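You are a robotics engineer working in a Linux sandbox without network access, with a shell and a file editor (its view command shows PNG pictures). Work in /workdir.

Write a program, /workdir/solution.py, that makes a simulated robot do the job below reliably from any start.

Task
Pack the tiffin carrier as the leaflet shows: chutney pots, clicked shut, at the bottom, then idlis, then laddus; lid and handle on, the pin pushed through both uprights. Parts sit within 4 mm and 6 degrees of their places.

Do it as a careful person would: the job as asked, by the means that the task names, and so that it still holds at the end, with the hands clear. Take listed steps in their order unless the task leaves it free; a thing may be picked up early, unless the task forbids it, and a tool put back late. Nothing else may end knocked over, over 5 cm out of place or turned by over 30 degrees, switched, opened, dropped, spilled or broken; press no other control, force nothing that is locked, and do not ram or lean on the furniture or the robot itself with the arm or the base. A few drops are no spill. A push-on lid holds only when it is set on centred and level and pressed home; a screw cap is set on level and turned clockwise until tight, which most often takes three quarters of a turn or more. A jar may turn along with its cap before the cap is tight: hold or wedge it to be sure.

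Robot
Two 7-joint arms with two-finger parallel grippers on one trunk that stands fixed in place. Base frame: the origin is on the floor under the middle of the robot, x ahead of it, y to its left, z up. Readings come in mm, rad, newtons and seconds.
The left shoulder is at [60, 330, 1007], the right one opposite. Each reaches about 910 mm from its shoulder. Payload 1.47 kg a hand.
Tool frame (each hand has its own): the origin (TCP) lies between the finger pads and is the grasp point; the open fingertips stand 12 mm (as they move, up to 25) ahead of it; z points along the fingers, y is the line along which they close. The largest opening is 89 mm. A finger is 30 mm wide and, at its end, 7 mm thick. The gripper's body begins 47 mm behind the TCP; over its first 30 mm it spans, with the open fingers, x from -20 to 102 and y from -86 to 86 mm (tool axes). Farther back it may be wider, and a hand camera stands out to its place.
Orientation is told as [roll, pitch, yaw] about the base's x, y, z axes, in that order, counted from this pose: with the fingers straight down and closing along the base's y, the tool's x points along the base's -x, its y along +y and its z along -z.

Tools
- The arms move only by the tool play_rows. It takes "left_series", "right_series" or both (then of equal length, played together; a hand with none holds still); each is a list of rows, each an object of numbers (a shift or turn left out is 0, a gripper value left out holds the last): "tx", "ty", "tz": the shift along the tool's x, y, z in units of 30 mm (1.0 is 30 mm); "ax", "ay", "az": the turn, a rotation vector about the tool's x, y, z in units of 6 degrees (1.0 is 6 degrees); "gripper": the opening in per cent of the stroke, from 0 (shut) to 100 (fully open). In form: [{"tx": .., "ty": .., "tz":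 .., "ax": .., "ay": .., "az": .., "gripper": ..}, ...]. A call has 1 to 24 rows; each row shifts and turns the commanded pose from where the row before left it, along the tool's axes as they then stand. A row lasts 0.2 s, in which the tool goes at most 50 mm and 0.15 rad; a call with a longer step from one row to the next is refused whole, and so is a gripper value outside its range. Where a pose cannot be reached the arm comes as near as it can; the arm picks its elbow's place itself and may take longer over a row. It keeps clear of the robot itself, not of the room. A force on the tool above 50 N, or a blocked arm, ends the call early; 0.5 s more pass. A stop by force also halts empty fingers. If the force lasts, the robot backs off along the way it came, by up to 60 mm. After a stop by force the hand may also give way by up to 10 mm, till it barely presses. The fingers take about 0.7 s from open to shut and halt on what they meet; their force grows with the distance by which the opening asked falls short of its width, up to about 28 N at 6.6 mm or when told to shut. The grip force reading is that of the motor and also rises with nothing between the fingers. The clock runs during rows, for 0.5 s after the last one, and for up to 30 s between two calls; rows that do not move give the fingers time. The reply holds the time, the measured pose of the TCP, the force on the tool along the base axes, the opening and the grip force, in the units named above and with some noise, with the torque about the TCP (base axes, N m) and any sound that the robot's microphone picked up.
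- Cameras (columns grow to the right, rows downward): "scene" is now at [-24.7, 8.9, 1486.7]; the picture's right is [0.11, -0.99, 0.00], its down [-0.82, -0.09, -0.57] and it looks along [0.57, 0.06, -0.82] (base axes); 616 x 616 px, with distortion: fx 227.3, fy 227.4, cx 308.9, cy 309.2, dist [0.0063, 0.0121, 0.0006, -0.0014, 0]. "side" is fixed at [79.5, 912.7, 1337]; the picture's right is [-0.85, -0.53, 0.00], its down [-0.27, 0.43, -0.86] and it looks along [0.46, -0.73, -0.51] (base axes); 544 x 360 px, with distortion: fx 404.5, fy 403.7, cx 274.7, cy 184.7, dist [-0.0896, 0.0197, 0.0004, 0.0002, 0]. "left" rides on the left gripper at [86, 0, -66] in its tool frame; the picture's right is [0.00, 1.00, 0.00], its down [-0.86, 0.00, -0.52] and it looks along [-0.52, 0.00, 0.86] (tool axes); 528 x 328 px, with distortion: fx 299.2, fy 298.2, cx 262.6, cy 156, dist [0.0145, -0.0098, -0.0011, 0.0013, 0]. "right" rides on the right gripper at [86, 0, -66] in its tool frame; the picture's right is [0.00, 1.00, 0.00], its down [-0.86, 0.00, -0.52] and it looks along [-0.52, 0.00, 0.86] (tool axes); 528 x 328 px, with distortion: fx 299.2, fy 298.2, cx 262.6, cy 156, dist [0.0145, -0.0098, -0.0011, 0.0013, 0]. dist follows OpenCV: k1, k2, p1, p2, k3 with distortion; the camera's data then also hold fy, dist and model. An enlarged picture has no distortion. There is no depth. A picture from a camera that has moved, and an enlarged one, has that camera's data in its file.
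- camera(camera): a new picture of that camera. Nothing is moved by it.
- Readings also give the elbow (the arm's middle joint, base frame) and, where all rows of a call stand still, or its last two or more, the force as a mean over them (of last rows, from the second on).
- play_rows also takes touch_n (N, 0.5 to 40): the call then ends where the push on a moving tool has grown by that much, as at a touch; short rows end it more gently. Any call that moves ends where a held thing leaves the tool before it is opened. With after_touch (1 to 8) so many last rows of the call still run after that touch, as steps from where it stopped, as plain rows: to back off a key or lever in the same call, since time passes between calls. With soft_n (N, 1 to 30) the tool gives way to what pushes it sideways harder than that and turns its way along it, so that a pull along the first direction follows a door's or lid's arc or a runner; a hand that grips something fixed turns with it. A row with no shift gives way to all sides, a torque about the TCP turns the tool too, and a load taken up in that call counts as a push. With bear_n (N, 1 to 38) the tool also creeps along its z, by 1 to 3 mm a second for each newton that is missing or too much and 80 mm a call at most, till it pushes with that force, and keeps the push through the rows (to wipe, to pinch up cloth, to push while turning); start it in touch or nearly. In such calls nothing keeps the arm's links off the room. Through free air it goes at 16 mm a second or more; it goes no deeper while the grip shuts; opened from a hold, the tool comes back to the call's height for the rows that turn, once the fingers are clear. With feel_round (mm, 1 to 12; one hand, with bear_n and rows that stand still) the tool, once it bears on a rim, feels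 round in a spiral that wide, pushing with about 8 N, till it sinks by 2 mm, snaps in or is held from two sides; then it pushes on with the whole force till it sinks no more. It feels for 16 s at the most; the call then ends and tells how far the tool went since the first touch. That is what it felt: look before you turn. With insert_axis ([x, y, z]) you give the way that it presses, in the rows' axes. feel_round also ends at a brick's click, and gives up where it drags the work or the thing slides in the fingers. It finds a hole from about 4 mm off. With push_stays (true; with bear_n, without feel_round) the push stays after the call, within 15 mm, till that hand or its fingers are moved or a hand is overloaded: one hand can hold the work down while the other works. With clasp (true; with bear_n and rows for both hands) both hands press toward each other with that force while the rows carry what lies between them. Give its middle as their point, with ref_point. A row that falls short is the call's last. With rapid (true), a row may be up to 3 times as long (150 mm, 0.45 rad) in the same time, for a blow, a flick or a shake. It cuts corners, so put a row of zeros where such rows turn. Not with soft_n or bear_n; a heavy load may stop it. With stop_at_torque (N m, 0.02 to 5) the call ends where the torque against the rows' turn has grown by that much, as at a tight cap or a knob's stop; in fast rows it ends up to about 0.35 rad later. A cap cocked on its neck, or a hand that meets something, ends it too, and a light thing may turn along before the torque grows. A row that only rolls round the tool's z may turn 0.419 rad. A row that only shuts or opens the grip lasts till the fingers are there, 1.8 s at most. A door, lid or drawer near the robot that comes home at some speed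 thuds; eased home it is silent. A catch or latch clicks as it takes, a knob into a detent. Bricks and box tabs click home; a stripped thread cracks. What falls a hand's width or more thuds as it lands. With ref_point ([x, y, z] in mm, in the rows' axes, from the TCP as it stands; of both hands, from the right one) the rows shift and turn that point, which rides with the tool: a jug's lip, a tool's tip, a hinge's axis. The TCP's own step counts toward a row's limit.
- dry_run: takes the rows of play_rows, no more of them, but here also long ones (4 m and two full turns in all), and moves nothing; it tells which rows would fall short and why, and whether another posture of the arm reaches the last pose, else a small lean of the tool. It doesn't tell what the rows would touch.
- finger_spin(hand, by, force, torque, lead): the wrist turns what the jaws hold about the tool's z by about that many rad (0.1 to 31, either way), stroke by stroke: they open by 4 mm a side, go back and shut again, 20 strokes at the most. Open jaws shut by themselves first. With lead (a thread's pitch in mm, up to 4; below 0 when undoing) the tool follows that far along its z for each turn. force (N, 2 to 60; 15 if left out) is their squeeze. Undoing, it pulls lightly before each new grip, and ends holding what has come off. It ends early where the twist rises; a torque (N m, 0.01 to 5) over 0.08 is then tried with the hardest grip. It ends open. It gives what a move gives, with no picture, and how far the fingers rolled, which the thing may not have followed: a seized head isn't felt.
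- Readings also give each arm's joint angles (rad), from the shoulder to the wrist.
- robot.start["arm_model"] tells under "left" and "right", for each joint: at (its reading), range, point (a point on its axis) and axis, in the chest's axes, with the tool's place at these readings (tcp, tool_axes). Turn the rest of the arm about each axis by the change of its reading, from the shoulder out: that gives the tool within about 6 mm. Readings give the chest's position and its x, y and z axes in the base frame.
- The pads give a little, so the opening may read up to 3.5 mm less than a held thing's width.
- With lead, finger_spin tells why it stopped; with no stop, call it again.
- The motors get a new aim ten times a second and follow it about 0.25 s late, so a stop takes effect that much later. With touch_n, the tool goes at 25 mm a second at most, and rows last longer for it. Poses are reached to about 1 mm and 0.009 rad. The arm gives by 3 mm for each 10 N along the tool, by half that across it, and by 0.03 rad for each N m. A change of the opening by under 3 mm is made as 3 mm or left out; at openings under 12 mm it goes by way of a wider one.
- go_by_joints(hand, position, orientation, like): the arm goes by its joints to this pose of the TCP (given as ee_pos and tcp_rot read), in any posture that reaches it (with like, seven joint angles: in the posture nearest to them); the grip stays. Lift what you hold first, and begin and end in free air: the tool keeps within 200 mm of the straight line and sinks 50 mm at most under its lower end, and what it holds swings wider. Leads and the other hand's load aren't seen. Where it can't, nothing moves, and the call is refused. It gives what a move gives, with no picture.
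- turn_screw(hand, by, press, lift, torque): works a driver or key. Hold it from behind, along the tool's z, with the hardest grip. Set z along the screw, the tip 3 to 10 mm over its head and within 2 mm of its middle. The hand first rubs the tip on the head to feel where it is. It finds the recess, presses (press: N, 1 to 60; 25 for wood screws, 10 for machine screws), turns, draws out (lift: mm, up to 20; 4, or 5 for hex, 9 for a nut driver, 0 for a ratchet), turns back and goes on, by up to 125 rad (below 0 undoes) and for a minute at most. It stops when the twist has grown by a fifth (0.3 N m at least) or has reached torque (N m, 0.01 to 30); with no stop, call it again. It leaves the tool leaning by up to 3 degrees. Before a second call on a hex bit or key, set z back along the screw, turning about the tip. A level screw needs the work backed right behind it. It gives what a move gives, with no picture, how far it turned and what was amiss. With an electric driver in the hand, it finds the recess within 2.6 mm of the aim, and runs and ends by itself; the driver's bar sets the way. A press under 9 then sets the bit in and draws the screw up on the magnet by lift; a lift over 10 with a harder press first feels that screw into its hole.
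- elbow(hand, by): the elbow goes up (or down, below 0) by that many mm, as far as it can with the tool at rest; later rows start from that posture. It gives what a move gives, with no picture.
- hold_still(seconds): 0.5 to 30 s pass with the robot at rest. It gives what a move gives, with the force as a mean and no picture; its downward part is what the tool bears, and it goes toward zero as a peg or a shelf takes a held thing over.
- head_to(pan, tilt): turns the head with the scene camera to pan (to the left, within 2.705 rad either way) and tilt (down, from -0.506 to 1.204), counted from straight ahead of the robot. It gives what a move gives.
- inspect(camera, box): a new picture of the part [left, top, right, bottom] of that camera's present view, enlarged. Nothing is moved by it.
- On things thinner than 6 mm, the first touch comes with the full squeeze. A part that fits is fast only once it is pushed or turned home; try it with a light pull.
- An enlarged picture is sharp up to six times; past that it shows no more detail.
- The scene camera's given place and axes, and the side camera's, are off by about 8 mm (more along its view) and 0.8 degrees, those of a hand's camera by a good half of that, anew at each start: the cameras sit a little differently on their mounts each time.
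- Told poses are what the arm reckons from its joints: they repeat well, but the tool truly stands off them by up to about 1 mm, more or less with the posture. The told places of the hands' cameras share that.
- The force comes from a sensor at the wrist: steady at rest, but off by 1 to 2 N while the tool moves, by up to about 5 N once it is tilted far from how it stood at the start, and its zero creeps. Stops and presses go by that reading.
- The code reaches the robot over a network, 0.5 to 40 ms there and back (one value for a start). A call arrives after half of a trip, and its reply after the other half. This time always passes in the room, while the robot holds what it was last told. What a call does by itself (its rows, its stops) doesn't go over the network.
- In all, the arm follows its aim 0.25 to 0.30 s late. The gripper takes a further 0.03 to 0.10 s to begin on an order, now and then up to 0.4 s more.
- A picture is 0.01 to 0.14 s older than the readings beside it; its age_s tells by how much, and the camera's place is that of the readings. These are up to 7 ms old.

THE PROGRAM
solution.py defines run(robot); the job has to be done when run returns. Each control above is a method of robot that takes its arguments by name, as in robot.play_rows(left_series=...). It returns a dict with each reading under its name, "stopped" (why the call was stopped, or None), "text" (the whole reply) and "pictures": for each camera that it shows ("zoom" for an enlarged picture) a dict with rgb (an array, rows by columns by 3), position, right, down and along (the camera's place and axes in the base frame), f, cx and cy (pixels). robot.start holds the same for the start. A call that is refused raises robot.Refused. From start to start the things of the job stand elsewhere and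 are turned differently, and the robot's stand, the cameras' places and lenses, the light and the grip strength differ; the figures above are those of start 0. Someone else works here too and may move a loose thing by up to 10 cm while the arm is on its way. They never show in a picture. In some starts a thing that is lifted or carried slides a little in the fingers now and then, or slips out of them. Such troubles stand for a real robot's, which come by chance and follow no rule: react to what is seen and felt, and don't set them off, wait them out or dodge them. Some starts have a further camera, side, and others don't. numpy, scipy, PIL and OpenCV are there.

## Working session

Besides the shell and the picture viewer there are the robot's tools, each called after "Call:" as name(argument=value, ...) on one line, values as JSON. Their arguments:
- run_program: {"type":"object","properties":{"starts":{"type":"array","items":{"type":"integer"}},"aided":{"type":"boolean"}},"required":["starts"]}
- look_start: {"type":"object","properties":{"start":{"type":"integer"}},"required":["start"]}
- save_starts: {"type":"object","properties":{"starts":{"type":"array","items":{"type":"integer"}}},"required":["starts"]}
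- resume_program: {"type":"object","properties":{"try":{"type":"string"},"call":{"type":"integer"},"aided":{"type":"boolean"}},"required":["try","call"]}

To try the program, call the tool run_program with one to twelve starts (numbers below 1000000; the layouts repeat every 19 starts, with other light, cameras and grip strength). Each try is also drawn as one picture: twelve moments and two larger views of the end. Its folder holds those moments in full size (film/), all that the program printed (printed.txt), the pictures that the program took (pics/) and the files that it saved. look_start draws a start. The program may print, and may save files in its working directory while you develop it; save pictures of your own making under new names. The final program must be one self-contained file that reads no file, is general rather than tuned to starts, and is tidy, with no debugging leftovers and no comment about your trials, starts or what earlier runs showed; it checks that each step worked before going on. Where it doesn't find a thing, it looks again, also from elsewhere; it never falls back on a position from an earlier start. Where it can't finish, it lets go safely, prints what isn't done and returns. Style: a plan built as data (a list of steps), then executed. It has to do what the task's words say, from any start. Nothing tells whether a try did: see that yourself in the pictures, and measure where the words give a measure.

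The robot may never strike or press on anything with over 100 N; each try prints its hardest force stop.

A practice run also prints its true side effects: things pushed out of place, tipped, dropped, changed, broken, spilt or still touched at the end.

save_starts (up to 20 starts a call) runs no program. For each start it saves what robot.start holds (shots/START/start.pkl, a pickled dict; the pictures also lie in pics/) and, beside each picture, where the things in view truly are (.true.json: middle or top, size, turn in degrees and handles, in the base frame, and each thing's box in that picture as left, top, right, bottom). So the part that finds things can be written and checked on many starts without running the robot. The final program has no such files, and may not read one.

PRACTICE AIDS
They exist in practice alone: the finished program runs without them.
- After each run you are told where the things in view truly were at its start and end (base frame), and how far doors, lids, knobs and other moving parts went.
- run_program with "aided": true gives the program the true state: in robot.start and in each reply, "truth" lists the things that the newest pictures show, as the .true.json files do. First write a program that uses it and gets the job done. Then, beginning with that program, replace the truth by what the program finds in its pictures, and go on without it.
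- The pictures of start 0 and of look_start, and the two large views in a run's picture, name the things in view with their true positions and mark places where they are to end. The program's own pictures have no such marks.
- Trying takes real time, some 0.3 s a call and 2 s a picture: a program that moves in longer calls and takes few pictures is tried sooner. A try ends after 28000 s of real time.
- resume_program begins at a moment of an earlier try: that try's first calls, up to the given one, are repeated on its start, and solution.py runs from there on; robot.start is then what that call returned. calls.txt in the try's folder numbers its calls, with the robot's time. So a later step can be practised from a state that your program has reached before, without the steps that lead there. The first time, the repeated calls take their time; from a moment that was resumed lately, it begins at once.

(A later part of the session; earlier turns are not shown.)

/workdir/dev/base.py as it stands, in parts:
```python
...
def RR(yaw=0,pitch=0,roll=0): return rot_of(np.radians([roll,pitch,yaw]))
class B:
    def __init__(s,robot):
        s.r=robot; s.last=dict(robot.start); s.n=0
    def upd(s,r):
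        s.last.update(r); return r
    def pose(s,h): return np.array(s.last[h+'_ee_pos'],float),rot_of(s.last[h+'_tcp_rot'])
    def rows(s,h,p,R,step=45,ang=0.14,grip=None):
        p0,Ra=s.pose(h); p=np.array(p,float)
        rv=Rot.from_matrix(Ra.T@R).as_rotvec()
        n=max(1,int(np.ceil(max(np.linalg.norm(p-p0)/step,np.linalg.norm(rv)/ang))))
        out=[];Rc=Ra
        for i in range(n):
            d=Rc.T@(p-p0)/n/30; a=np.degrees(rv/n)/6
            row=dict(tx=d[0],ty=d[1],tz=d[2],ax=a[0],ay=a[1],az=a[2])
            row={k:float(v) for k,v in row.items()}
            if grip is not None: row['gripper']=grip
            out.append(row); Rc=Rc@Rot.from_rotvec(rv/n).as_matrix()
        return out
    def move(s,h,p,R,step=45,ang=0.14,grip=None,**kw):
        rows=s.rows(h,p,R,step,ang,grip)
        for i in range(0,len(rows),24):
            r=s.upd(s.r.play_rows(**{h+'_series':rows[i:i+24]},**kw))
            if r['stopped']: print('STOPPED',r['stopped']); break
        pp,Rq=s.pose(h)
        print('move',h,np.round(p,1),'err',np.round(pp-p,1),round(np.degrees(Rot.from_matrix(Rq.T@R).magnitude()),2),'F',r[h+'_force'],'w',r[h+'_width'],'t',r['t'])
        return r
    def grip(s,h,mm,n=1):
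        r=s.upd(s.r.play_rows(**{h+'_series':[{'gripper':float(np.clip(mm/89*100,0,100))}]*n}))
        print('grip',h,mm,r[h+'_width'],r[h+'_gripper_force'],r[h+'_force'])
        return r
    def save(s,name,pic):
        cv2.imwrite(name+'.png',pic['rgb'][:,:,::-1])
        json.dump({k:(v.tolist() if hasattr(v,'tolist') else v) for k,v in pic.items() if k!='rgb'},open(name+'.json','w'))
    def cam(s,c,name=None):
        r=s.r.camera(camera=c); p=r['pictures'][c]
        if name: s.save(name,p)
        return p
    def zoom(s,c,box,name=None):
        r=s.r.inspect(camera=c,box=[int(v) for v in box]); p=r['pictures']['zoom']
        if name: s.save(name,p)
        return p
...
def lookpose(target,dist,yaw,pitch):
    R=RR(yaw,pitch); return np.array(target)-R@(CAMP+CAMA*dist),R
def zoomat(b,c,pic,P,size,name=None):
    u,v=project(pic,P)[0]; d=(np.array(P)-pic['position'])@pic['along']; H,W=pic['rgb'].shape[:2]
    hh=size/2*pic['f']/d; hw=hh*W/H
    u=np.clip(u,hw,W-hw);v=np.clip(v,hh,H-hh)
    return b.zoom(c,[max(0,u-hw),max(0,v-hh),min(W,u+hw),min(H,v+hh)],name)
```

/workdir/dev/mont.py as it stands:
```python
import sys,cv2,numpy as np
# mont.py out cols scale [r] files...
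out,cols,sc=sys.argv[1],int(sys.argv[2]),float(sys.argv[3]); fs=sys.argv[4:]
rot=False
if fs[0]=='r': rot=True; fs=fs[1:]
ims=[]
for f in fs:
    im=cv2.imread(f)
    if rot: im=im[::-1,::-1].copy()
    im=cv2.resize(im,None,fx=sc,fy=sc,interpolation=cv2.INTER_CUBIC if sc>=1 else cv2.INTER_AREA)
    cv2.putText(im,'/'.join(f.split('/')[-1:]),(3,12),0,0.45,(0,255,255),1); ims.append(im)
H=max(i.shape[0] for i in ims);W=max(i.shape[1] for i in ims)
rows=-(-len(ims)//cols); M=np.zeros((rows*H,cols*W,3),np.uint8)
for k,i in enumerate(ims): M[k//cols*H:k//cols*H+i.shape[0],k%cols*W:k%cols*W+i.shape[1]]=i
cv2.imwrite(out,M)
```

View /tmp/a.png

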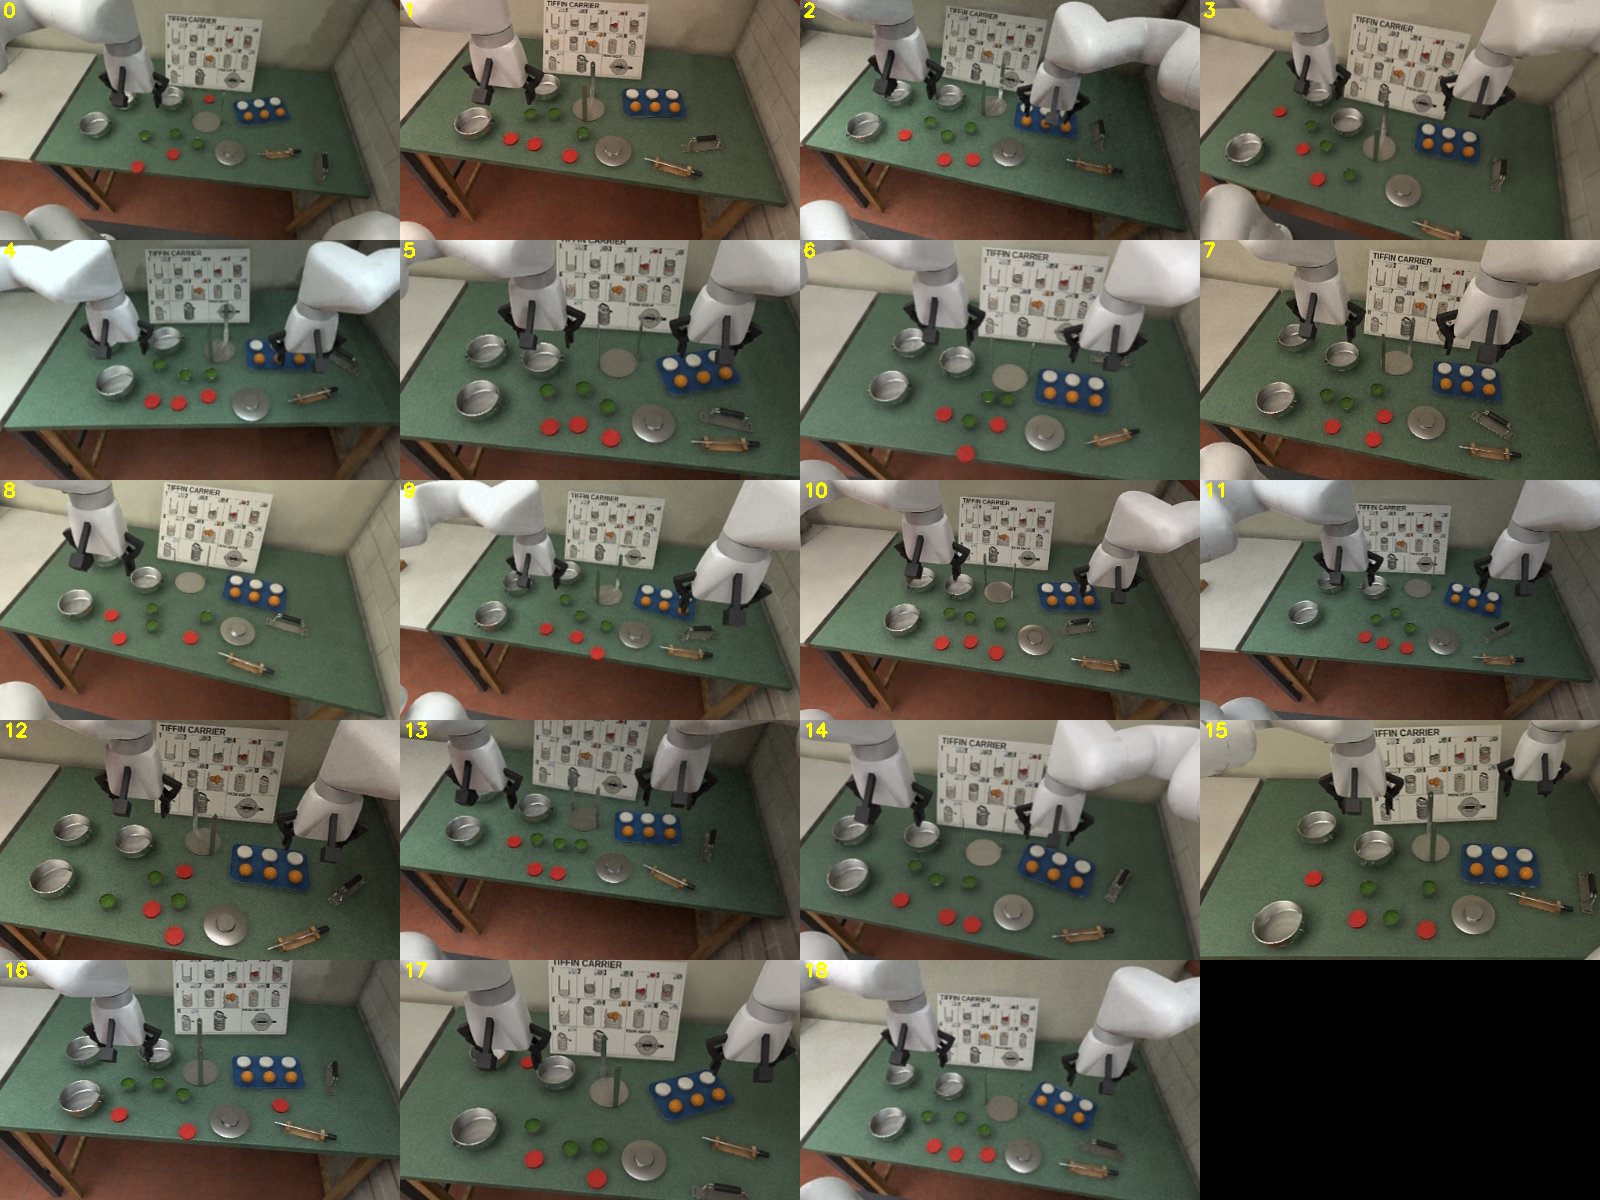

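```bash
cd /workdir; cat >> dev/base.py <<'EOF'
def extra(r):
    t=[l for l in r['text'].split('\n') if not l.startswith(('left_','right_','chest','head','t:','left joints','right joints'))]
    if t or r['stopped']: print('   >>',r['stopped'],t)
def weigh(b,h):
    r=b.upd(b.r.hold_still(seconds=1)); print('weigh',r[h+'_force'],r[h+'_moment'],r[h+'_width'],r[h+'_gripper_force']); extra(r); return r
EOF
cat > dev/e3.py <<'EOF'
def run(robot):
    b=B(robot)
    h='left'
    b.move(h,[636.3,127.8,1000],RR(-4),grip=30)
    b.move(h,[636.3,127.8,915],RR(-4)); weigh(b,h)
    extra(b.grip(h,0)); weigh(b,h)
    b.move(h,[636.3,127.8,965],RR(-4)); weigh(b,h)
    p=b.cam('scene'); zoomat(b,'scene',p,[632,66,900],300,'fr_a')
    b.cam('left','fr_b')
    b.move(h,[620,250,965],RR(40),step=20); weigh(b,h)
    extra(b.move(h,[620,250,905],RR(40),step=10,touch_n=4)); weigh(b,h)
    b.grip(h,30)
    b.move(h,[620,250,1000],RR(40))
    # tin at 532,516 yaw 103 -> grip at azimuth 193
    a=np.radians(193); g=np.array([532+57.5*np.cos(a),516+57.5*np.sin(a),0])
    b.move(h,g+[0,0,1000],RR(103)); b.move(h,g+[0,0,788],RR(103)); weigh(b,h)
    b.cam('left','t0')
    extra(b.grip(h,0)); weigh(b,h)
    b.cam('left','t1')
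    b.move(h,g+[0,0,900],RR(103)); weigh(b,h)
    b.cam('left','t2')
    p=b.cam('side'); zoomat(b,'side',p,[500,516,900],200,'t3')
    extra(b.move(h,g+[0,0,795],RR(103))); 
    extra(b.move(h,g+[0,0,780],RR(103),step=5,touch_n=3)); weigh(b,h)
    b.grip(h,30); b.move(h,g+[0,0,1000],RR(103))
    h='right'
    b.move('right',[400,-576,1250],RR(0,0))
    b.move('right',[450,-250,1250],RR(0,0))
    b.move('right',[450,-250,1050],RR(0,0))
    for P,w0 in (([670,-113,761],38),([739,-88,755],48)):
        P=np.array(P,float); R=RR(16-1,-10)
        b.grip(h,60)
        tip=P*[1,1,0]+[0,0,749]; q=tip-R[:,2]*23.5
        b.move(h,q+[0,0,100],R); b.move(h,q,R); weigh(b,h)
        for w in np.arange(w0+3,w0-4,-1.0):
            b.grip(h,w+6); extra(b.grip(h,w)); weigh(b,h)
        b.cam(h)
        b.move(h,q+[0,0,30],R); weigh(b,h); b.cam(h)
        b.move(h,q,R); b.grip(h,60); b.move(h,q+[0,0,100],R)
EOF
cat dev/base.py dev/e3.py > solution.py
```

```text
(no output)
```

Call:
run_program(starts=[0], aided=true)

```text
start 0: the program ran to its end; ended at 110 s after 100 calls; force stops 0; side effects: none; picture: runs/004_start0/film.png
truly, at the start (base frame, mm): tiffin carrier frame middle [632.0, 66.0, 830.0], turned -94.0 degrees; tiffin tin middle [727.0, 236.0, 764.0], turned -114.0 degrees; tiffin tin middle [700.0, 453.0, 764.0], turned -94.0 degrees; tiffin tin middle [532.0, 516.0, 764.0], turned 103.0 degrees; green chutney pot middle [510.0, 304.0, 755.0], turned 73.0 degrees; small idli middle [739.0, -88.0, 755.0], turned -74.0 degrees; boondi laddu middle [670.0, -113.0, 761.0], turned -74.0 degrees; green chutney pot middle [536.0, 184.0, 755.0], turned 71.0 degrees; small idli middle [760.0, -162.0, 755.0], turned -74.0 degrees; boondi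 laddu middle [690.0, -182.0, 761.0], turned -74.0 degrees; green chutney pot middle [498.0, 87.0, 755.0], turned -150.0 degrees; small idli middle [782.0, -236.0, 755.0], turned -74.0 degrees; boondi laddu middle [710.0, -251.0, 761.0], turned -74.0 degrees; tiffin lid middle [482.0, -44.0, 749.0], turned 0.0 degrees; tiffin handle middle [455.0, -383.0, 769.0], turned -8.0 degrees; tiffin locking pin middle [496.0, -232.0, 756.0], turned -169.0 degrees
truly, at the end (base frame, mm): tiffin carrier frame middle [620.0, 182.0, 848.0], turned -52.0 degrees; tiffin tin middle [736.0, 240.0, 764.0], turned -116.0 degrees; tiffin tin middle [700.0, 453.0, 764.0], turned -94.0 degrees; tiffin tin middle [530.0, 515.0, 764.0], turned 105.0 degrees; green chutney pot middle [510.0, 304.0, 755.0], turned 73.0 degrees; small idli middle [738.0, -88.0, 755.0], turned -74.0 degrees; boondi laddu middle [669.0, -112.0, 761.0], turned -74.0 degrees; green chutney pot middle [536.0, 184.0, 755.0], turned 71.0 degrees; small idli middle [760.0, -162.0, 755.0], turned -74.0 degrees; boondi laddu middle [690.0, -182.0, 761.0], turned -74.0 degrees; green chutney pot middle [498.0, 87.0, 755.0], turned -150.0 degrees; small idli middle [782.0, -236.0, 755.0], turned -74.0 degrees; boondi laddu middle [710.0, -251.0, 761.0], turned -74.0 degrees; tiffin lid middle [482.0, -44.0, 749.0], turned 0.0 degrees; tiffin handle middle [455.0, -383.0, 769.0], turned -8.0 degrees; tiffin locking pin middle [496.0, -232.0, 756.0], turned -169.0 degrees
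.1, -0.2, 0.4]
weigh [0.1, -0.4, 0.3] [0.05, 0.01, 0.0] 37.6 0.5
grip right 42.0 42.4 0.1 [0.2, -0.3, 0.3]
grip right 36.0 36.8 4.1 [-0.2, -0.3, 0.4]
weigh [0.0, -0.2, 0.6] [0.02, 0.01, 0.0] 36.8 4.5
grip right 41.0 41.2 0.0 [0.1, -0.5, 0.2]
grip right 35.0 36.0 9.4 [0.0, -0.2, 0.4]
weigh [-0.1, -0.3, 0.3] [0.02, 0.01, 0.0] 36.0 3.5
move right [ 666.1 -114.1  802.1] err [ 0.  -0.9 -0.3] 0.17 F [0.1, -0.1, -0.1] w 36.0 t 71.6
weigh [-0.1, -0.1, -0.2] [0.0, 0.0, 0.0] 36.0 3.2
move right [ 666.1 -114.1  772.1] err [ 0.2 -0.5  0.8] 0.17 F [-0.1, -0.3, -0.3] w 36.0 t 73.9
grip right 60 59.5 0.0 [-0.1, 0.0, 0.3]
move right [ 666.1 -114.1  872.1] err [ 0.   0.7 -0.5] 0.17 F [0.3, -0.3, -0.2] w 59.5 t 76.0
grip right 60 59.5 0.1 [0.3, -0.1, 0.2]
move right [735.1 -89.1 872.1] err [-0.2  0.3 -0.3] 0.56 F [0.1, -0.4, 0.1] w 59.5 t 77.8
move right [735.1 -89.1 772.1] err [ 0.  -0.2  1. ] 0.46 F [0.1, -0.3, 0.6] w 59.5 t 79.0
weigh [0.2, -0.3, 0.4] [0.03, 0.05, 0.0] 59.5 0.1
grip right 57.0 56.4 0.0 [0.2, -0.1, 0.3]
grip right 51.0 50.4 0.2 [0.3, -0.3, 0.2]
weigh [0.3, -0.4, 0.3] [0.04, 0.06, 0.0] 50.4 0.0
grip right 56.0 55.6 0.2 [0.2, -0.4, 0.3]
grip right 50.0 49.6 0.1 [0.2, -0.3, 0.3]
weigh [0.3, -0.1, 0.4] [0.0, 0.05, 0.0] 49.6 0.0
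grip right 55.0 54.4 0.0 [0.3, -0.2, 0.4]
grip right 49.0 48.4 0.0 [0.3, -0.2, 0.2]
weigh [0.3, -0.1, 0.4] [0.0, 0.06, -0.01] 48.4 0.1
grip right 54.0 53.5 0.1 [0.1, -0.2, 0.2]
grip right 48.0 48.0 0.0 [0.1, -0.3, 0.4]
weigh [0.2, -0.2, 0.5] [0.02, 0.05, 0.0] 48.0 0.4
grip right 53.0 52.8 0.1 [0.2, -0.2, 0.1]
grip right 47.0 47.5 1.0 [0.1, -0.1, 0.4]
weigh [0.4, -0.4, 0.3] [0.04, 0.06, 0.0] 47.5 1.6
grip right 52.0 52.4 0.0 [0.3, -0.3, 0.3]
grip right 46.0 47.2 3.6 [0.2, -0.3, 0.3]
   >> stopped in row 1 (right hand): the held thing left the tool; the commanded pose is now the measured one ['stopped in row 1 (right hand): the held thing left the tool; the commanded pose is now the measured one']
weigh [0.3, -0.3, 0.3] [0.03, 0.07, 0.0] 46.8 2.6
grip right 51.0 50.9 0.1 [0.4, -0.2, 0.3]
grip right 45.0 46.4 4.2 [0.1, -0.3, 0.6]
weigh [0.2, 0.0, 1.0] [-0.01, 0.05, -0.01] 46.4 4.0
move right [735.1 -89.1 802.1] err [ 0.1 -0.1 -0.3] 0.15 F [0.0, -0.1, 0.0] w 46.4 t 105.3
weigh [0.2, -0.2, 0.0] [0.02, 0.04, -0.01] 46.4 4.0
move right [735.1 -89.1 772.1] err [-0.8 -0.2 -0.5] 0.15 F [0.2, 0.1, 0.3] w 46.4 t 107.9
grip right 60 60.0 0.1 [0.2, -0.4, 0.4]
move right [735.1 -89.1 872.1] err [-0.6 -0.  -0. ] 0.45 F [0.0, -0.1, 0.4] w 60.0 t 110.0
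```

```bash
cd /workdir/runs/004_start0; head -62 printed.txt; python3 ../../dev/mont.py /tmp/a.png 3 1 fr_a.png fr_b.png t0.png t1.png t2.png t3.png
```

```text
move left [ 636.3  127.8 1000. ] err [ 0.8 -0.5 -0.1] 0.28 F [0.4, -0.1, 0.4] w 26.8 t 1.8
move left [636.3 127.8 915. ] err [-1.3  1.2 -0.4] 0.43 F [0.1, 0.1, -0.1] w 26.8 t 2.9
weigh [0.1, 0.0, 0.1] [-0.01, 0.01, 0.01] 26.8 0.0
grip left 0 2.9 25.6 [0.4, -0.4, 0.0]
weigh [0.6, -0.5, -0.2] [-0.02, 0.01, 0.06] 2.9 25.7
move left [636.3 127.8 965. ] err [-0.5 -0.1 -0.6] 0.71 F [0.3, -0.3, -4.4] w 2.9 t 8.0
weigh [0.1, -0.1, -4.1] [0.26, 0.0, 0.0] 2.9 25.6
move left [620 250 965] err [-0.9 -0.1  0.2] 0.49 F [0.1, 0.1, -4.3] w 2.9 t 11.7
weigh [0.1, 0.1, -4.1] [0.16, 0.17, -0.01] 2.9 25.4
STOPPED stopped in row 2 (left hand): the force on the tool changed by as much as was asked; the commanded pose now lies on the row's line, as far along as the tool got
move left [620 250 905] err [ 0.2 -0.6 58.5] 0.31 F [0.3, -0.2, -3.0] w 2.9 t 14.3
   >> stopped in row 2 (left hand): the force on the tool changed by as much as was asked; the commanded pose now lies on the row's line, as far along as the tool got ["stopped in row 2 (left hand): the force on the tool changed by as much as was asked; the commanded pose now lies on the row's line, as far along as the tool got"]
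weigh [0.2, -0.2, -2.7] [0.06, 0.05, 0.0] 2.9 25.6
grip left 30 30.0 0.2 [0.1, 0.2, 0.1]
move left [ 620  250 1000] err [-0.2 -0.6 -0.2] 0.31 F [-0.4, 0.2, -0.1] w 30.0 t 17.7
move left [ 476.   503.1 1000. ] err [-0.5 -0.3  0.2] 0.38 F [-0.1, -0.1, -0.7] w 30.0 t 19.9
move left [476.  503.1 788. ] err [-0.8  1.7  0.3] 0.53 F [0.2, -0.3, 0.0] w 30.0 t 21.6
weigh [0.1, 0.0, 0.2] [-0.01, 0.0, 0.0] 30.0 0.0
grip left 0 6.0 27.6 [0.2, -0.1, 0.1]
weigh [0.0, -0.2, 0.0] [-0.01, -0.04, -0.02] 6.0 27.2
move left [476.  503.1 900. ] err [-1.1  0.1  0.4] 0.27 F [0.3, -0.2, -0.8] w 6.0 t 26.7
weigh [0.0, 0.1, -1.3] [-0.04, 0.06, 0.0] 6.0 26.7
move left [476.  503.1 795. ] err [ 0.4  0.4 -0.6] 0.16 F [0.5, 0.0, -1.3] w 6.0 t 29.4
STOPPED stopped in row 3 (left hand): the force on the tool changed by as much as was asked; the commanded pose now lies on the row's line, as far along as the tool got
move left [476.  503.1 780. ] err [ 0.7 -1.   8.6] 0.53 F [0.4, 0.4, 0.0] w 6.0 t 30.6
   >> stopped in row 3 (left hand): the force on the tool changed by as much as was asked; the commanded pose now lies on the row's line, as far along as the tool got ["stopped in row 3 (left hand): the force on the tool changed by as much as was asked; the commanded pose now lies on the row's line, as far along as the tool got"]
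weigh [0.1, 0.1, 0.1] [-0.08, 0.04, 0.0] 6.0 27.4
grip left 30 30.0 0.0 [0.0, 0.3, 0.0]
move left [ 476.   503.1 1000. ] err [0.3 1.2 0.1] 0.26 F [-0.3, 0.2, 0.0] w 30.0 t 34.9
move right [ 400 -576 1250] err [-0.2 -0.4 -0.2] 0.17 F [0.0, -0.4, 0.0] w 88.8 t 35.9
move right [ 450 -250 1250] err [-0.4 -1.1  0.1] 0.26 F [-0.4, 0.1, -0.1] w 88.8 t 38.9
move right [ 450 -250 1050] err [-1.5  1.4 -0.5] 0.29 F [0.1, -0.2, 0.1] w 88.8 t 41.2
grip right 60 60.0 0.0 [0.0, -0.2, 0.1]
move right [ 666.1 -114.1  872.1] err [ 0.3 -1.1 -0.8] 0.42 F [0.0, -0.4, 0.3] w 60.0 t 44.5
move right [ 666.1 -114.1  772.1] err [ 1.4 -0.5  0.9] 0.45 F [0.0, -0.3, 0.3] w 60.0 t 45.6
weigh [0.0, -0.2, 0.1] [0.02, 0.01, 0.0] 60.0 0.1
grip right 47.0 46.8 0.0 [0.0, -0.3, 0.3]
grip right 41.0 40.8 0.0 [-0.1, -0.3, 0.3]
weigh [-0.1, -0.4, 0.1] [0.05, -0.01, 0.0] 40.8 0.1
grip right 46.0 46.0 0.0 [-0.1, -0.2, 0.2]
grip right 40.0 40.0 0.1 [0.1, -0.2, 0.2]
weigh [0.0, -0.2, 0.0] [0.02, 0.01, 0.0] 40.0 0.1
grip right 45.0 44.9 0.0 [0.0, -0.2, 0.1]
grip right 39.0 38.9 0.2 [0.0, -0.3, 0.1]
weigh [0.0, -0.3, 0.2] [0.03, 0.0, 0.0] 38.9 0.0
grip right 44.0 43.9 0.1 [0.0, -0.4, 0.3]
grip right 38.0 37.9 0.0 [0.1, -0.2, 0.1]
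weigh [0.0, -0.1, 0.1] [0.01, 0.01, 0.0] 37.9 0.1
grip right 43.0 42.8 0.0 [-0.1, -0.2, 0.3]
grip right 37.0 37.6 1.3 [-0.1, -0.2, 0.4]
weigh [0.1, -0.4, 0.3] [0.05, 0.01, 0.0] 37.6 0.5
grip right 42.0 42.4 0.1 [0.2, -0.3, 0.3]
grip right 36.0 36.8 4.1 [-0.2, -0.3, 0.4]
weigh [0.0, -0.2, 0.6] [0.02, 0.01, 0.0] 36.8 4.5
grip right 41.0 41.2 0.0 [0.1, -0.5, 0.2]
grip right 35.0 36.0 9.4 [0.0, -0.2, 0.4]
weigh [-0.1, -0.3, 0.3] [0.02, 0.01, 0.0] 36.0 3.5
move right [ 666.1 -114.1  802.1] err [ 0.  -0.9 -0.3] 0.17 F [0.1, -0.1, -0.1] w 36.0 t 71.6
weigh [-0.1, -0.1, -0.2] [0.0, 0.0, 0.0] 36.0 3.2
move right [ 666.1 -114.1  772.1] err [ 0.2 -0.5  0.8] 0.17 F [-0.1, -0.3, -0.3] w 36.0 t 73.9
grip right 60 59.5 0.0 [-0.1, 0.0, 0.3]
move right [ 666.1 -114.1  872.1] err [ 0.   0.7 -0.5] 0.17 F [0.3, -0.3, -0.2] w 59.5 t 76.0
```

View /tmp/a.png

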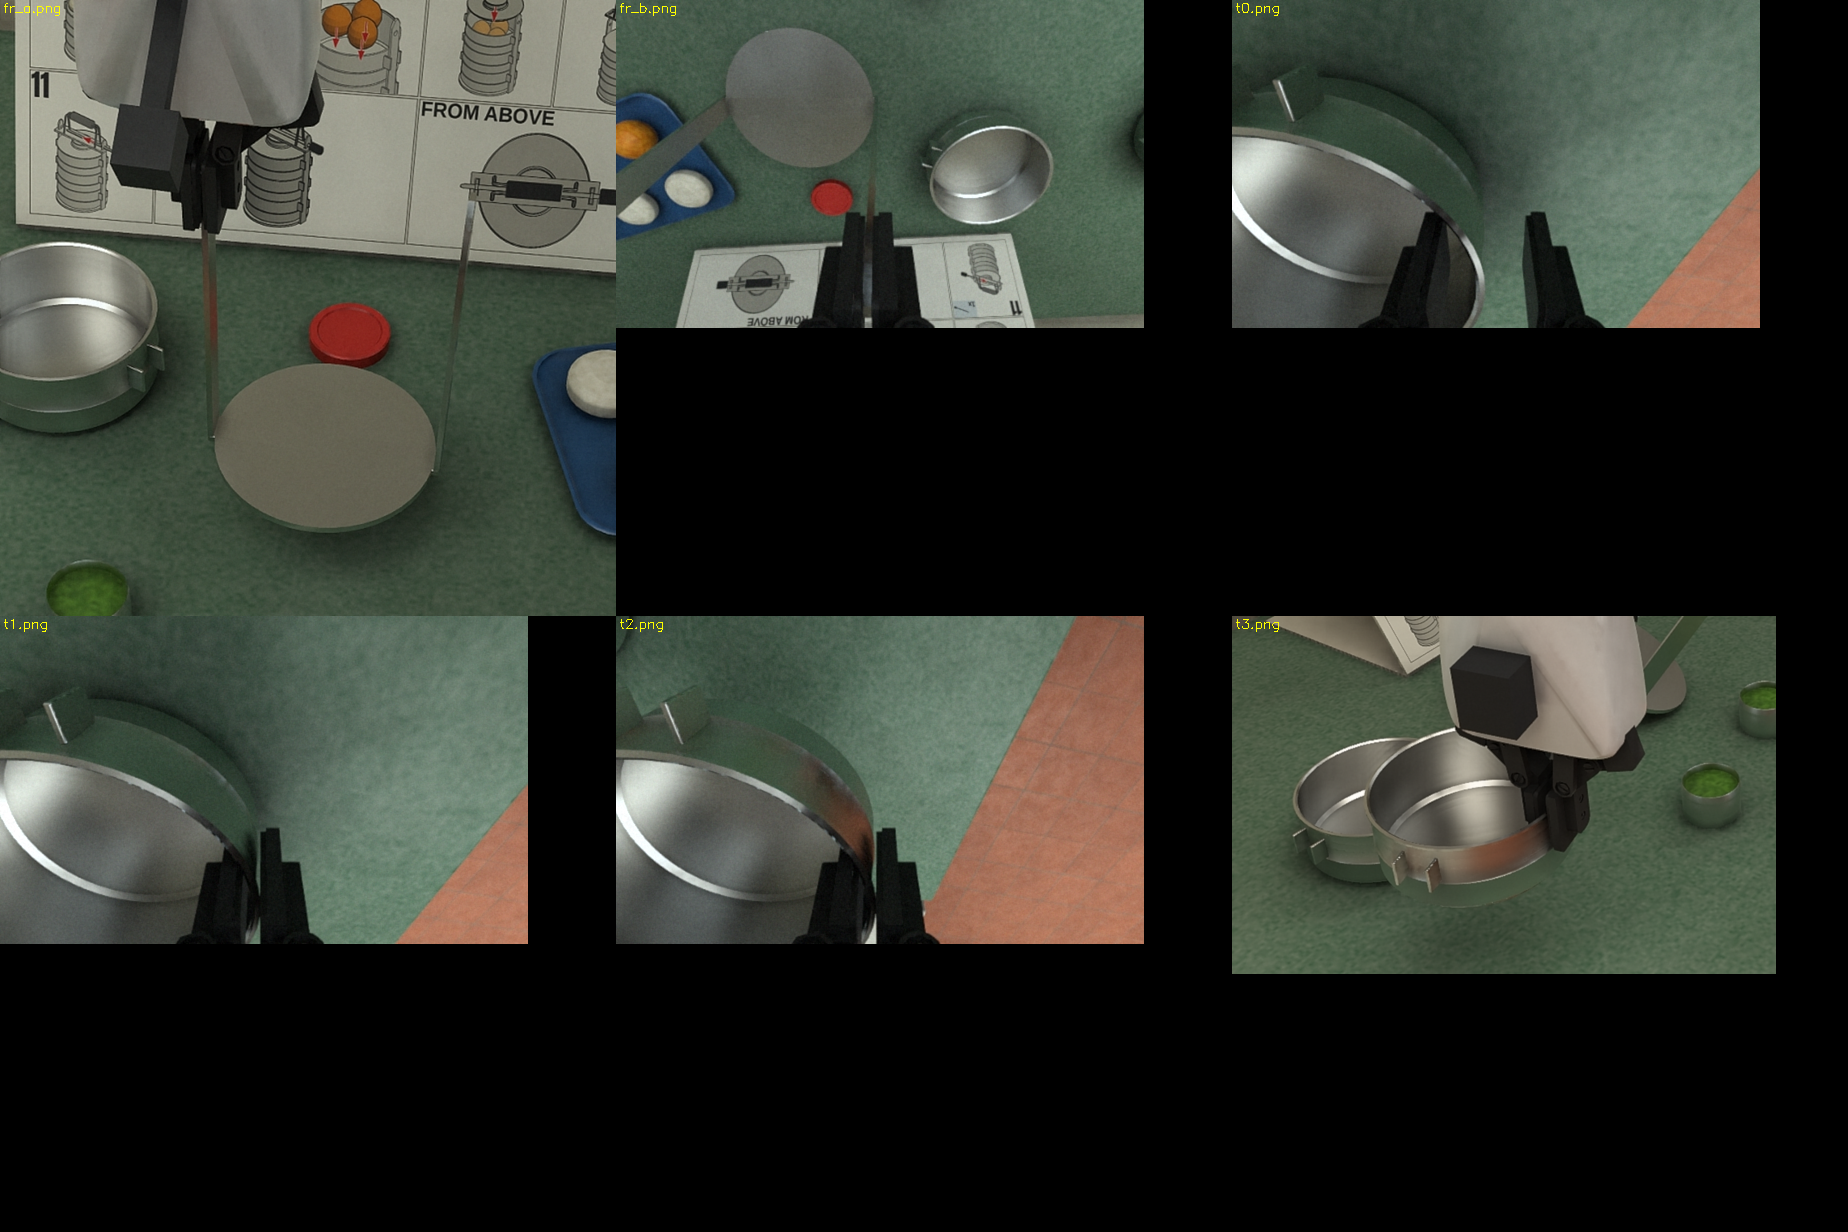

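```bash
cd /workdir; python3 dev/mont.py /tmp/a.png 3 0.9 shots/1/pics/000_scene.png shots/8/pics/000_scene.png shots/15/pics/000_scene.png shots/1/pics/000_right.png shots/1/pics/000_side.png shots/15/pics/000_side.png; python3 -c "
import pickle
for i in range(19):
    s=pickle.load(open(f'shots/{i}/start.pkl','rb')); print(i,s['right_elbow'],s['right_joint angles'],s['left_elbow'],s['left_joint angles'],s['pictures']['side']['position'])
"
```

```text
0 [53.0, -328.1, 1305.0] [-0.62, -0.201, -0.037, 1.66, -0.005, 1.686, 2.487] [7.8, 387.1, 1294.1] [0.639, -0.429, -0.276, 2.155, -0.115, 1.401, -2.737] [  79.5  912.7 1337. ]
1 [116.9, -399.0, 1291.0] [-0.833, 0.127, -0.075, 1.611, 0.01, 1.403, 2.232] [70.0, 521.9, 1233.9] [1.431, -0.82, -0.78, 2.149, -0.545, 1.632, -2.339] [ 285.6  939.1 1377.1]
2 [113.1, -295.1, 1297.9] [0.515, 0.038, 0.094, 1.897, -0.003, 1.21, -2.531] [-19.9, 416.0, 1281.1] [0.675, -0.569, -0.344, 2.15, -0.183, 1.532, -2.754] [ 228.8 1037.6 1205.3]
3 [120.0, -301.0, 1296.9] [0.248, 0.051, 0.264, 1.857, -0.014, 1.236, -2.627] [56.0, 458.2, 1276.1] [1.203, -0.531, -0.923, 2.211, -0.433, 1.295, -2.665] [  75.3 1399.4 1300.1]
4 [85.1, -440.0, 1282.1] [1.424, -0.48, -0.878, 2.189, -0.379, 1.293, -2.428] [102.1, 462.0, 1269.9] [1.531, -0.538, -1.121, 2.112, -0.497, 1.314, -2.532] [ 391.1  887.3 1270.3]
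5 [91.1, -412.8, 1291.0] [1.449, -0.384, -0.881, 2.107, -0.304, 1.299, -2.454] [44.9, 359.0, 1302.9] [0.686, -0.274, -0.253, 2.129, -0.07, 1.278, -2.679] [ -57.5  742.9 1265.3]
6 [91.9, -406.9, 1293.0] [1.452, -0.36, -0.892, 2.122, -0.291, 1.264, -2.459] [40.1, 364.1, 1302.0] [0.684, -0.295, -0.26, 2.115, -0.077, 1.312, -2.684] [ -44.1  839.5 1109.1]
7 [50.2, -348.1, 1304.1] [0.782, -0.244, -0.11, 1.936, -0.026, 1.447, -2.466] [56.0, 479.0, 1265.0] [1.302, -0.641, -0.749, 2.154, -0.419, 1.497, -2.445] [   3.9  901.7 1211.9]
8 [61.0, -324.1, 1304.9] [-0.712, -0.188, 0.093, 1.607, 0.016, 1.721, 2.52] [12.0, 460.8, 1269.9] [1.019, -0.628, -0.553, 2.105, -0.314, 1.59, -2.592] [ 123.  1241.1 1542.3]
9 [33.1, -435.1, 1284.1] [1.112, -0.527, -0.436, 2.087, -0.213, 1.541, -2.405] [101.0, 462.9, 1269.9] [1.525, -0.539, -1.117, 2.114, -0.497, 1.318, -2.534] [ -24.4  770.  1217.5]
10 [140.8, -440.8, 1270.9] [1.822, -0.496, -1.323, 2.021, -0.501, 1.29, -2.464] [16.2, 379.0, 1297.0] [0.641, -0.391, -0.257, 2.049, -0.103, 1.471, -2.73] [ -50.1 1077.4 1418.7]
11 [78.2, -451.0, 1278.0] [1.408, -0.531, -0.798, 2.012, -0.372, 1.522, -2.436] [37.1, 364.0, 1302.1] [0.674, -0.304, -0.248, 2.026, -0.075, 1.414, -2.69] [ 145.6 1261.8 1285.2]
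12 [87.0, -435.0, 1284.0] [1.431, -0.459, -0.888, 2.192, -0.367, 1.272, -2.433] [39.0, 364.0, 1302.0] [0.681, -0.298, -0.253, 2.065, -0.075, 1.367, -2.688] [ 126.4  915.9 1320.8]
13 [126.8, -301.7, 1296.1] [0.124, 0.072, 0.382, 1.751, -0.026, 1.323, -2.628] [36.9, 417.1, 1291.1] [0.915, -0.415, -0.738, 2.149, -0.284, 1.319, -2.848] [  -4.5  846.2 1182.2]
14 [115.0, -294.2, 1297.0] [0.476, 0.045, 0.138, 1.909, -0.007, 1.187, -2.525] [18.1, 500.1, 1248.0] [1.148, -0.763, -0.644, 2.199, -0.428, 1.592, -2.501] [ -25.8 1390.5 1160.4]
15 [213.0, -457.0, 1228.8] [-0.958, 0.698, 1.48, 1.66, -0.702, 1.445, -2.539] [102.9, 308.9, 1301.0] [0.379, -0.016, 0.065, 1.881, 0.002, 1.278, -2.695] [ 578.1  865.5 1283. ]
16 [61.9, -324.0, 1304.8] [-0.768, -0.187, 0.101, 1.604, 0.017, 1.723, 2.475] [115.0, 444.0, 1276.3] [1.625, -0.473, -1.201, 2.084, -0.459, 1.271, -2.532] [ 166.7  964.1 1129.3]
17 [106.0, -480.0, 1259.9] [1.567, -0.618, -1.1, 2.131, -0.559, 1.358, -2.456] [10.1, 387.0, 1295.2] [0.646, -0.422, -0.286, 2.215, -0.12, 1.335, -2.73] [  95.9  828.  1294.8]
18 [87.1, -427.2, 1286.8] [1.436, -0.435, -0.864, 2.103, -0.335, 1.344, -2.442] [-6.2, 392.8, 1290.1] [0.609, -0.48, -0.274, 2.119, -0.126, 1.487, -2.765] [ 241.8 1000.6 1110.4]
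```

View /tmp/a.png

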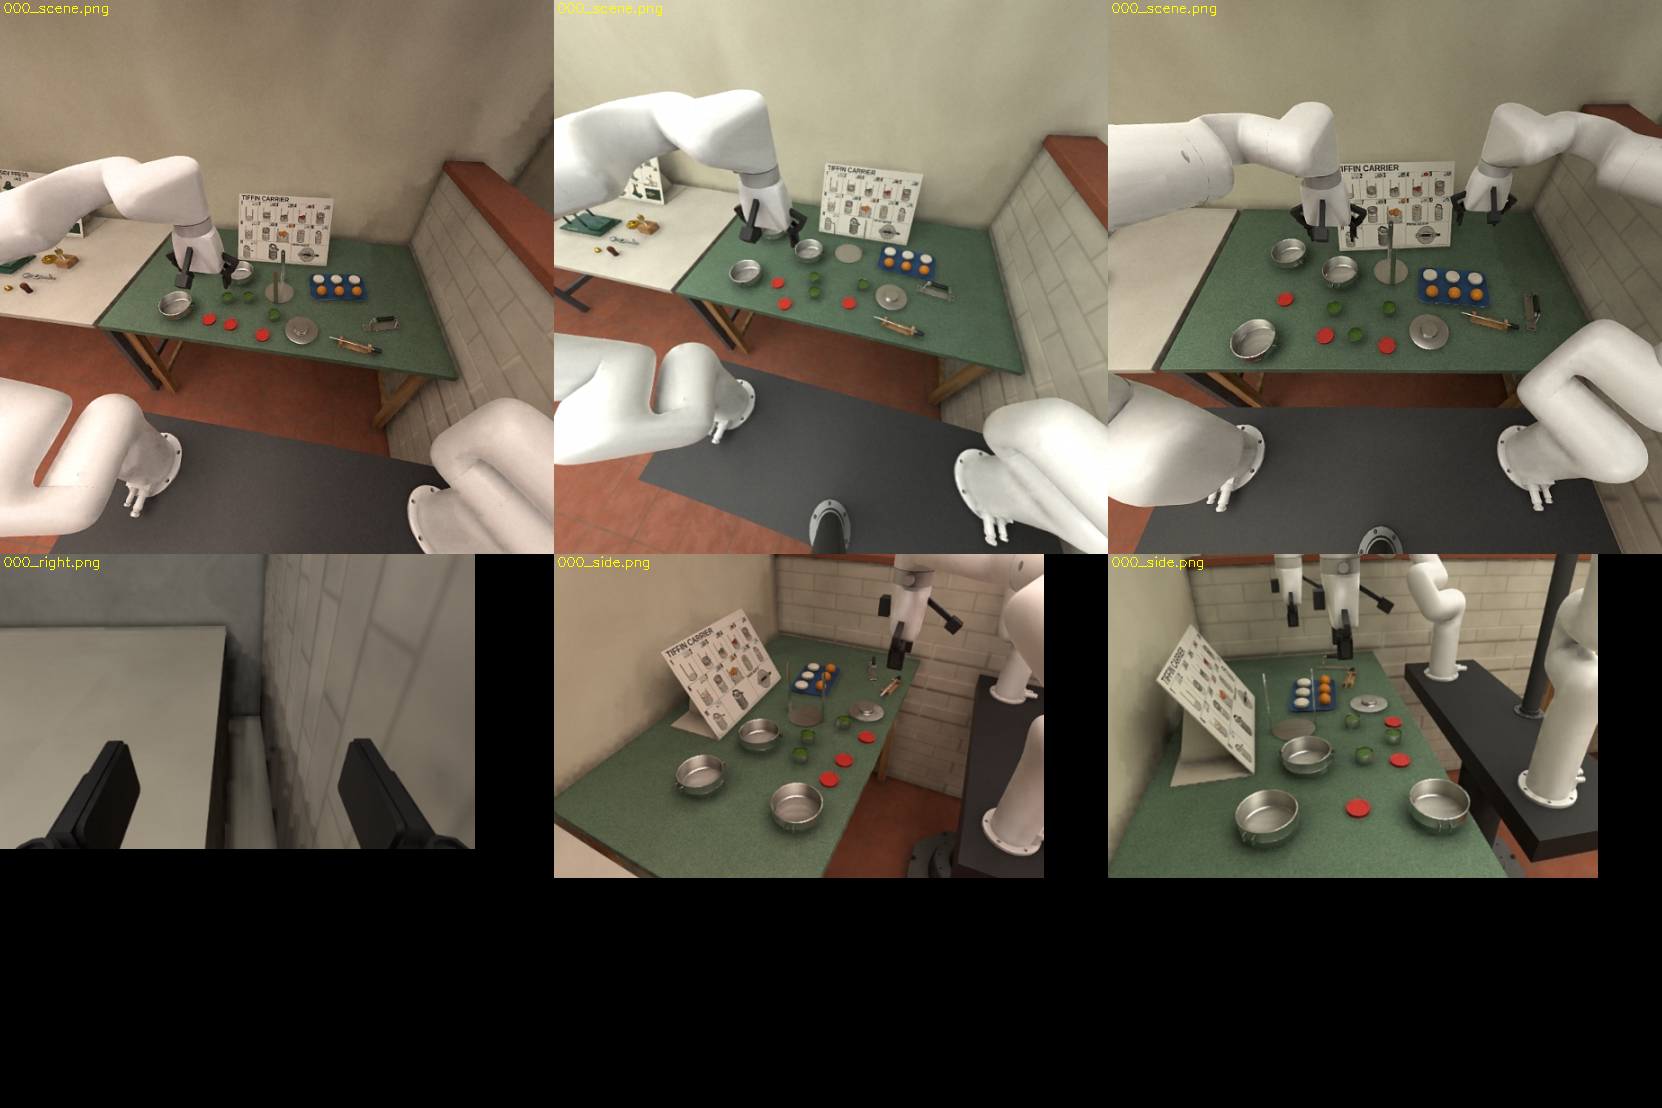

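```bash
cd /workdir; python3 - <<'EOF'
s=open('dev/base.py').read()
s=s.replace("s.r=robot; s.last=dict(robot.start); s.n=0","s.r=robot; s.last=dict(robot.start); s.n=0; s.cmd={h:s.pose(h) for h in ('left','right')}; s.pics={}")
s=s.replace("p0,Ra=s.pose(h); p=np.array(p,float)","p0,Ra=s.cmd[h]; p=np.array(p,float)")
s=s.replace("        pp,Rq=s.pose(h)\n","        pp,Rq=s.pose(h)\n        s.cmd[h]=(pp,Rq) if r['stopped'] else (np.array(p,float),R)\n")
s=s.replace("""        cv2.imwrite(name+'.png',pic['rgb'][:,:,::-1])
        json.dump({k:(v.tolist() if hasattr(v,'tolist') else v) for k,v in pic.items() if k!='rgb'},open(name+'.json','w'))""","""        cv2.imwrite(name+'.png',pic['rgb'][:,:,::-1])
        pickle.dump(dict(pic,read={k:v for k,v in s.last.items() if k not in('pictures','arm_model')}),open(name+'.pkl','wb'))""")
s+='''
def turn_to(b,h,T,dist,yaw0,yaw1,pitch0,pitch1):
    n=max(1,int(abs(yaw1-yaw0)//60))
    for k in range(1,n+1):
        q,R=lookpose(T,dist,yaw0+(yaw1-yaw0)*k/n,pitch0+(pitch1-pitch0)*k/n); b.move(h,q,R)
'''
open('dev/base.py','w').write(s)
EOF
cat > dev/e4.py <<'EOF'
def run(robot):
    b=B(robot); FULL=[0,0,528,328]
    b.move('right',[400,-576,1250],RR(0,0))
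    b.move('right',[450,-250,1250],RR(-40,0))
    b.move('right',[350,-300,1050],RR(-60,0))
    for h,T,sg in (('left',[520,380,740],1),('right',[540,-250,740],-1)):
        y0,p0=sg*40,0
        for k,(yaw,pitch,dist) in enumerate([(40,0,300),(40,31,300),(110,15,300),(180,31,280),(180,0,300),(180,15,400),(250,31,300),(300,15,300),(300,0,330)]):
            turn_to(b,h,T,dist,y0,sg*yaw,p0,pitch); y0,p0=sg*yaw,pitch
            print(b.last[h+'_joint angles'])
            b.zoom(h,FULL,f'cal_{h}_{k}')
            b.zoom(h,[132,60,396,224],f'calz_{h}_{k}')
        turn_to(b,h,T,400,y0,sg*90,p0,0)
        for w in (89,48,20,0):
            b.grip(h,w); b.zoom(h,FULL,f'fing_{h}_{w}')
        b.move(h,[350,sg*400,1050],RR(sg*90))
    # small moves
    h='left'; P=np.array([350,400,1050.])
    for d in ([0.3,0,0],[0.3,0,0],[0.3,0,0],[-0.3,0,0],[-0.3,0,0],[0,0.5,0],[0,0.5,0],[0,-0.5,0],[0,0,0.5],[0,0,0.5],[0,0,-0.5],[0,0,0],[0,0,0]):
        P=P+d; b.move(h,P,RR(90))
    # gripper seen by the other hand
    b.move('right',[450,-150,1000],RR(-90)); 
    q,R=lookpose([450,-150,1040],330,-90+360,-31-28); print(q)
    b.move('left',[450,250,1080],RR(180)); b.move('left',[450,250,1080],RR(270))
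    q,R=lookpose([450,-150,1040],380,270,-59); b.move('left',q,R)
    b.grip('left',89)
    for yaw in (-90,-180):
        b.move('right',[450,-150,1000],RR(yaw))
        for w in (89,48,6):
            b.grip('right',w); b.zoom('left',[90,50,440,267],f'g_{-yaw}_{w}')
            if w==48: 
                p=b.zoom('left',FULL); zoomat(b,'left',p,[450,-150,1005],80,f'gz_{-yaw}')
EOF
cat dev/base.py dev/e4.py > solution.py
```

```text
(no output)
```

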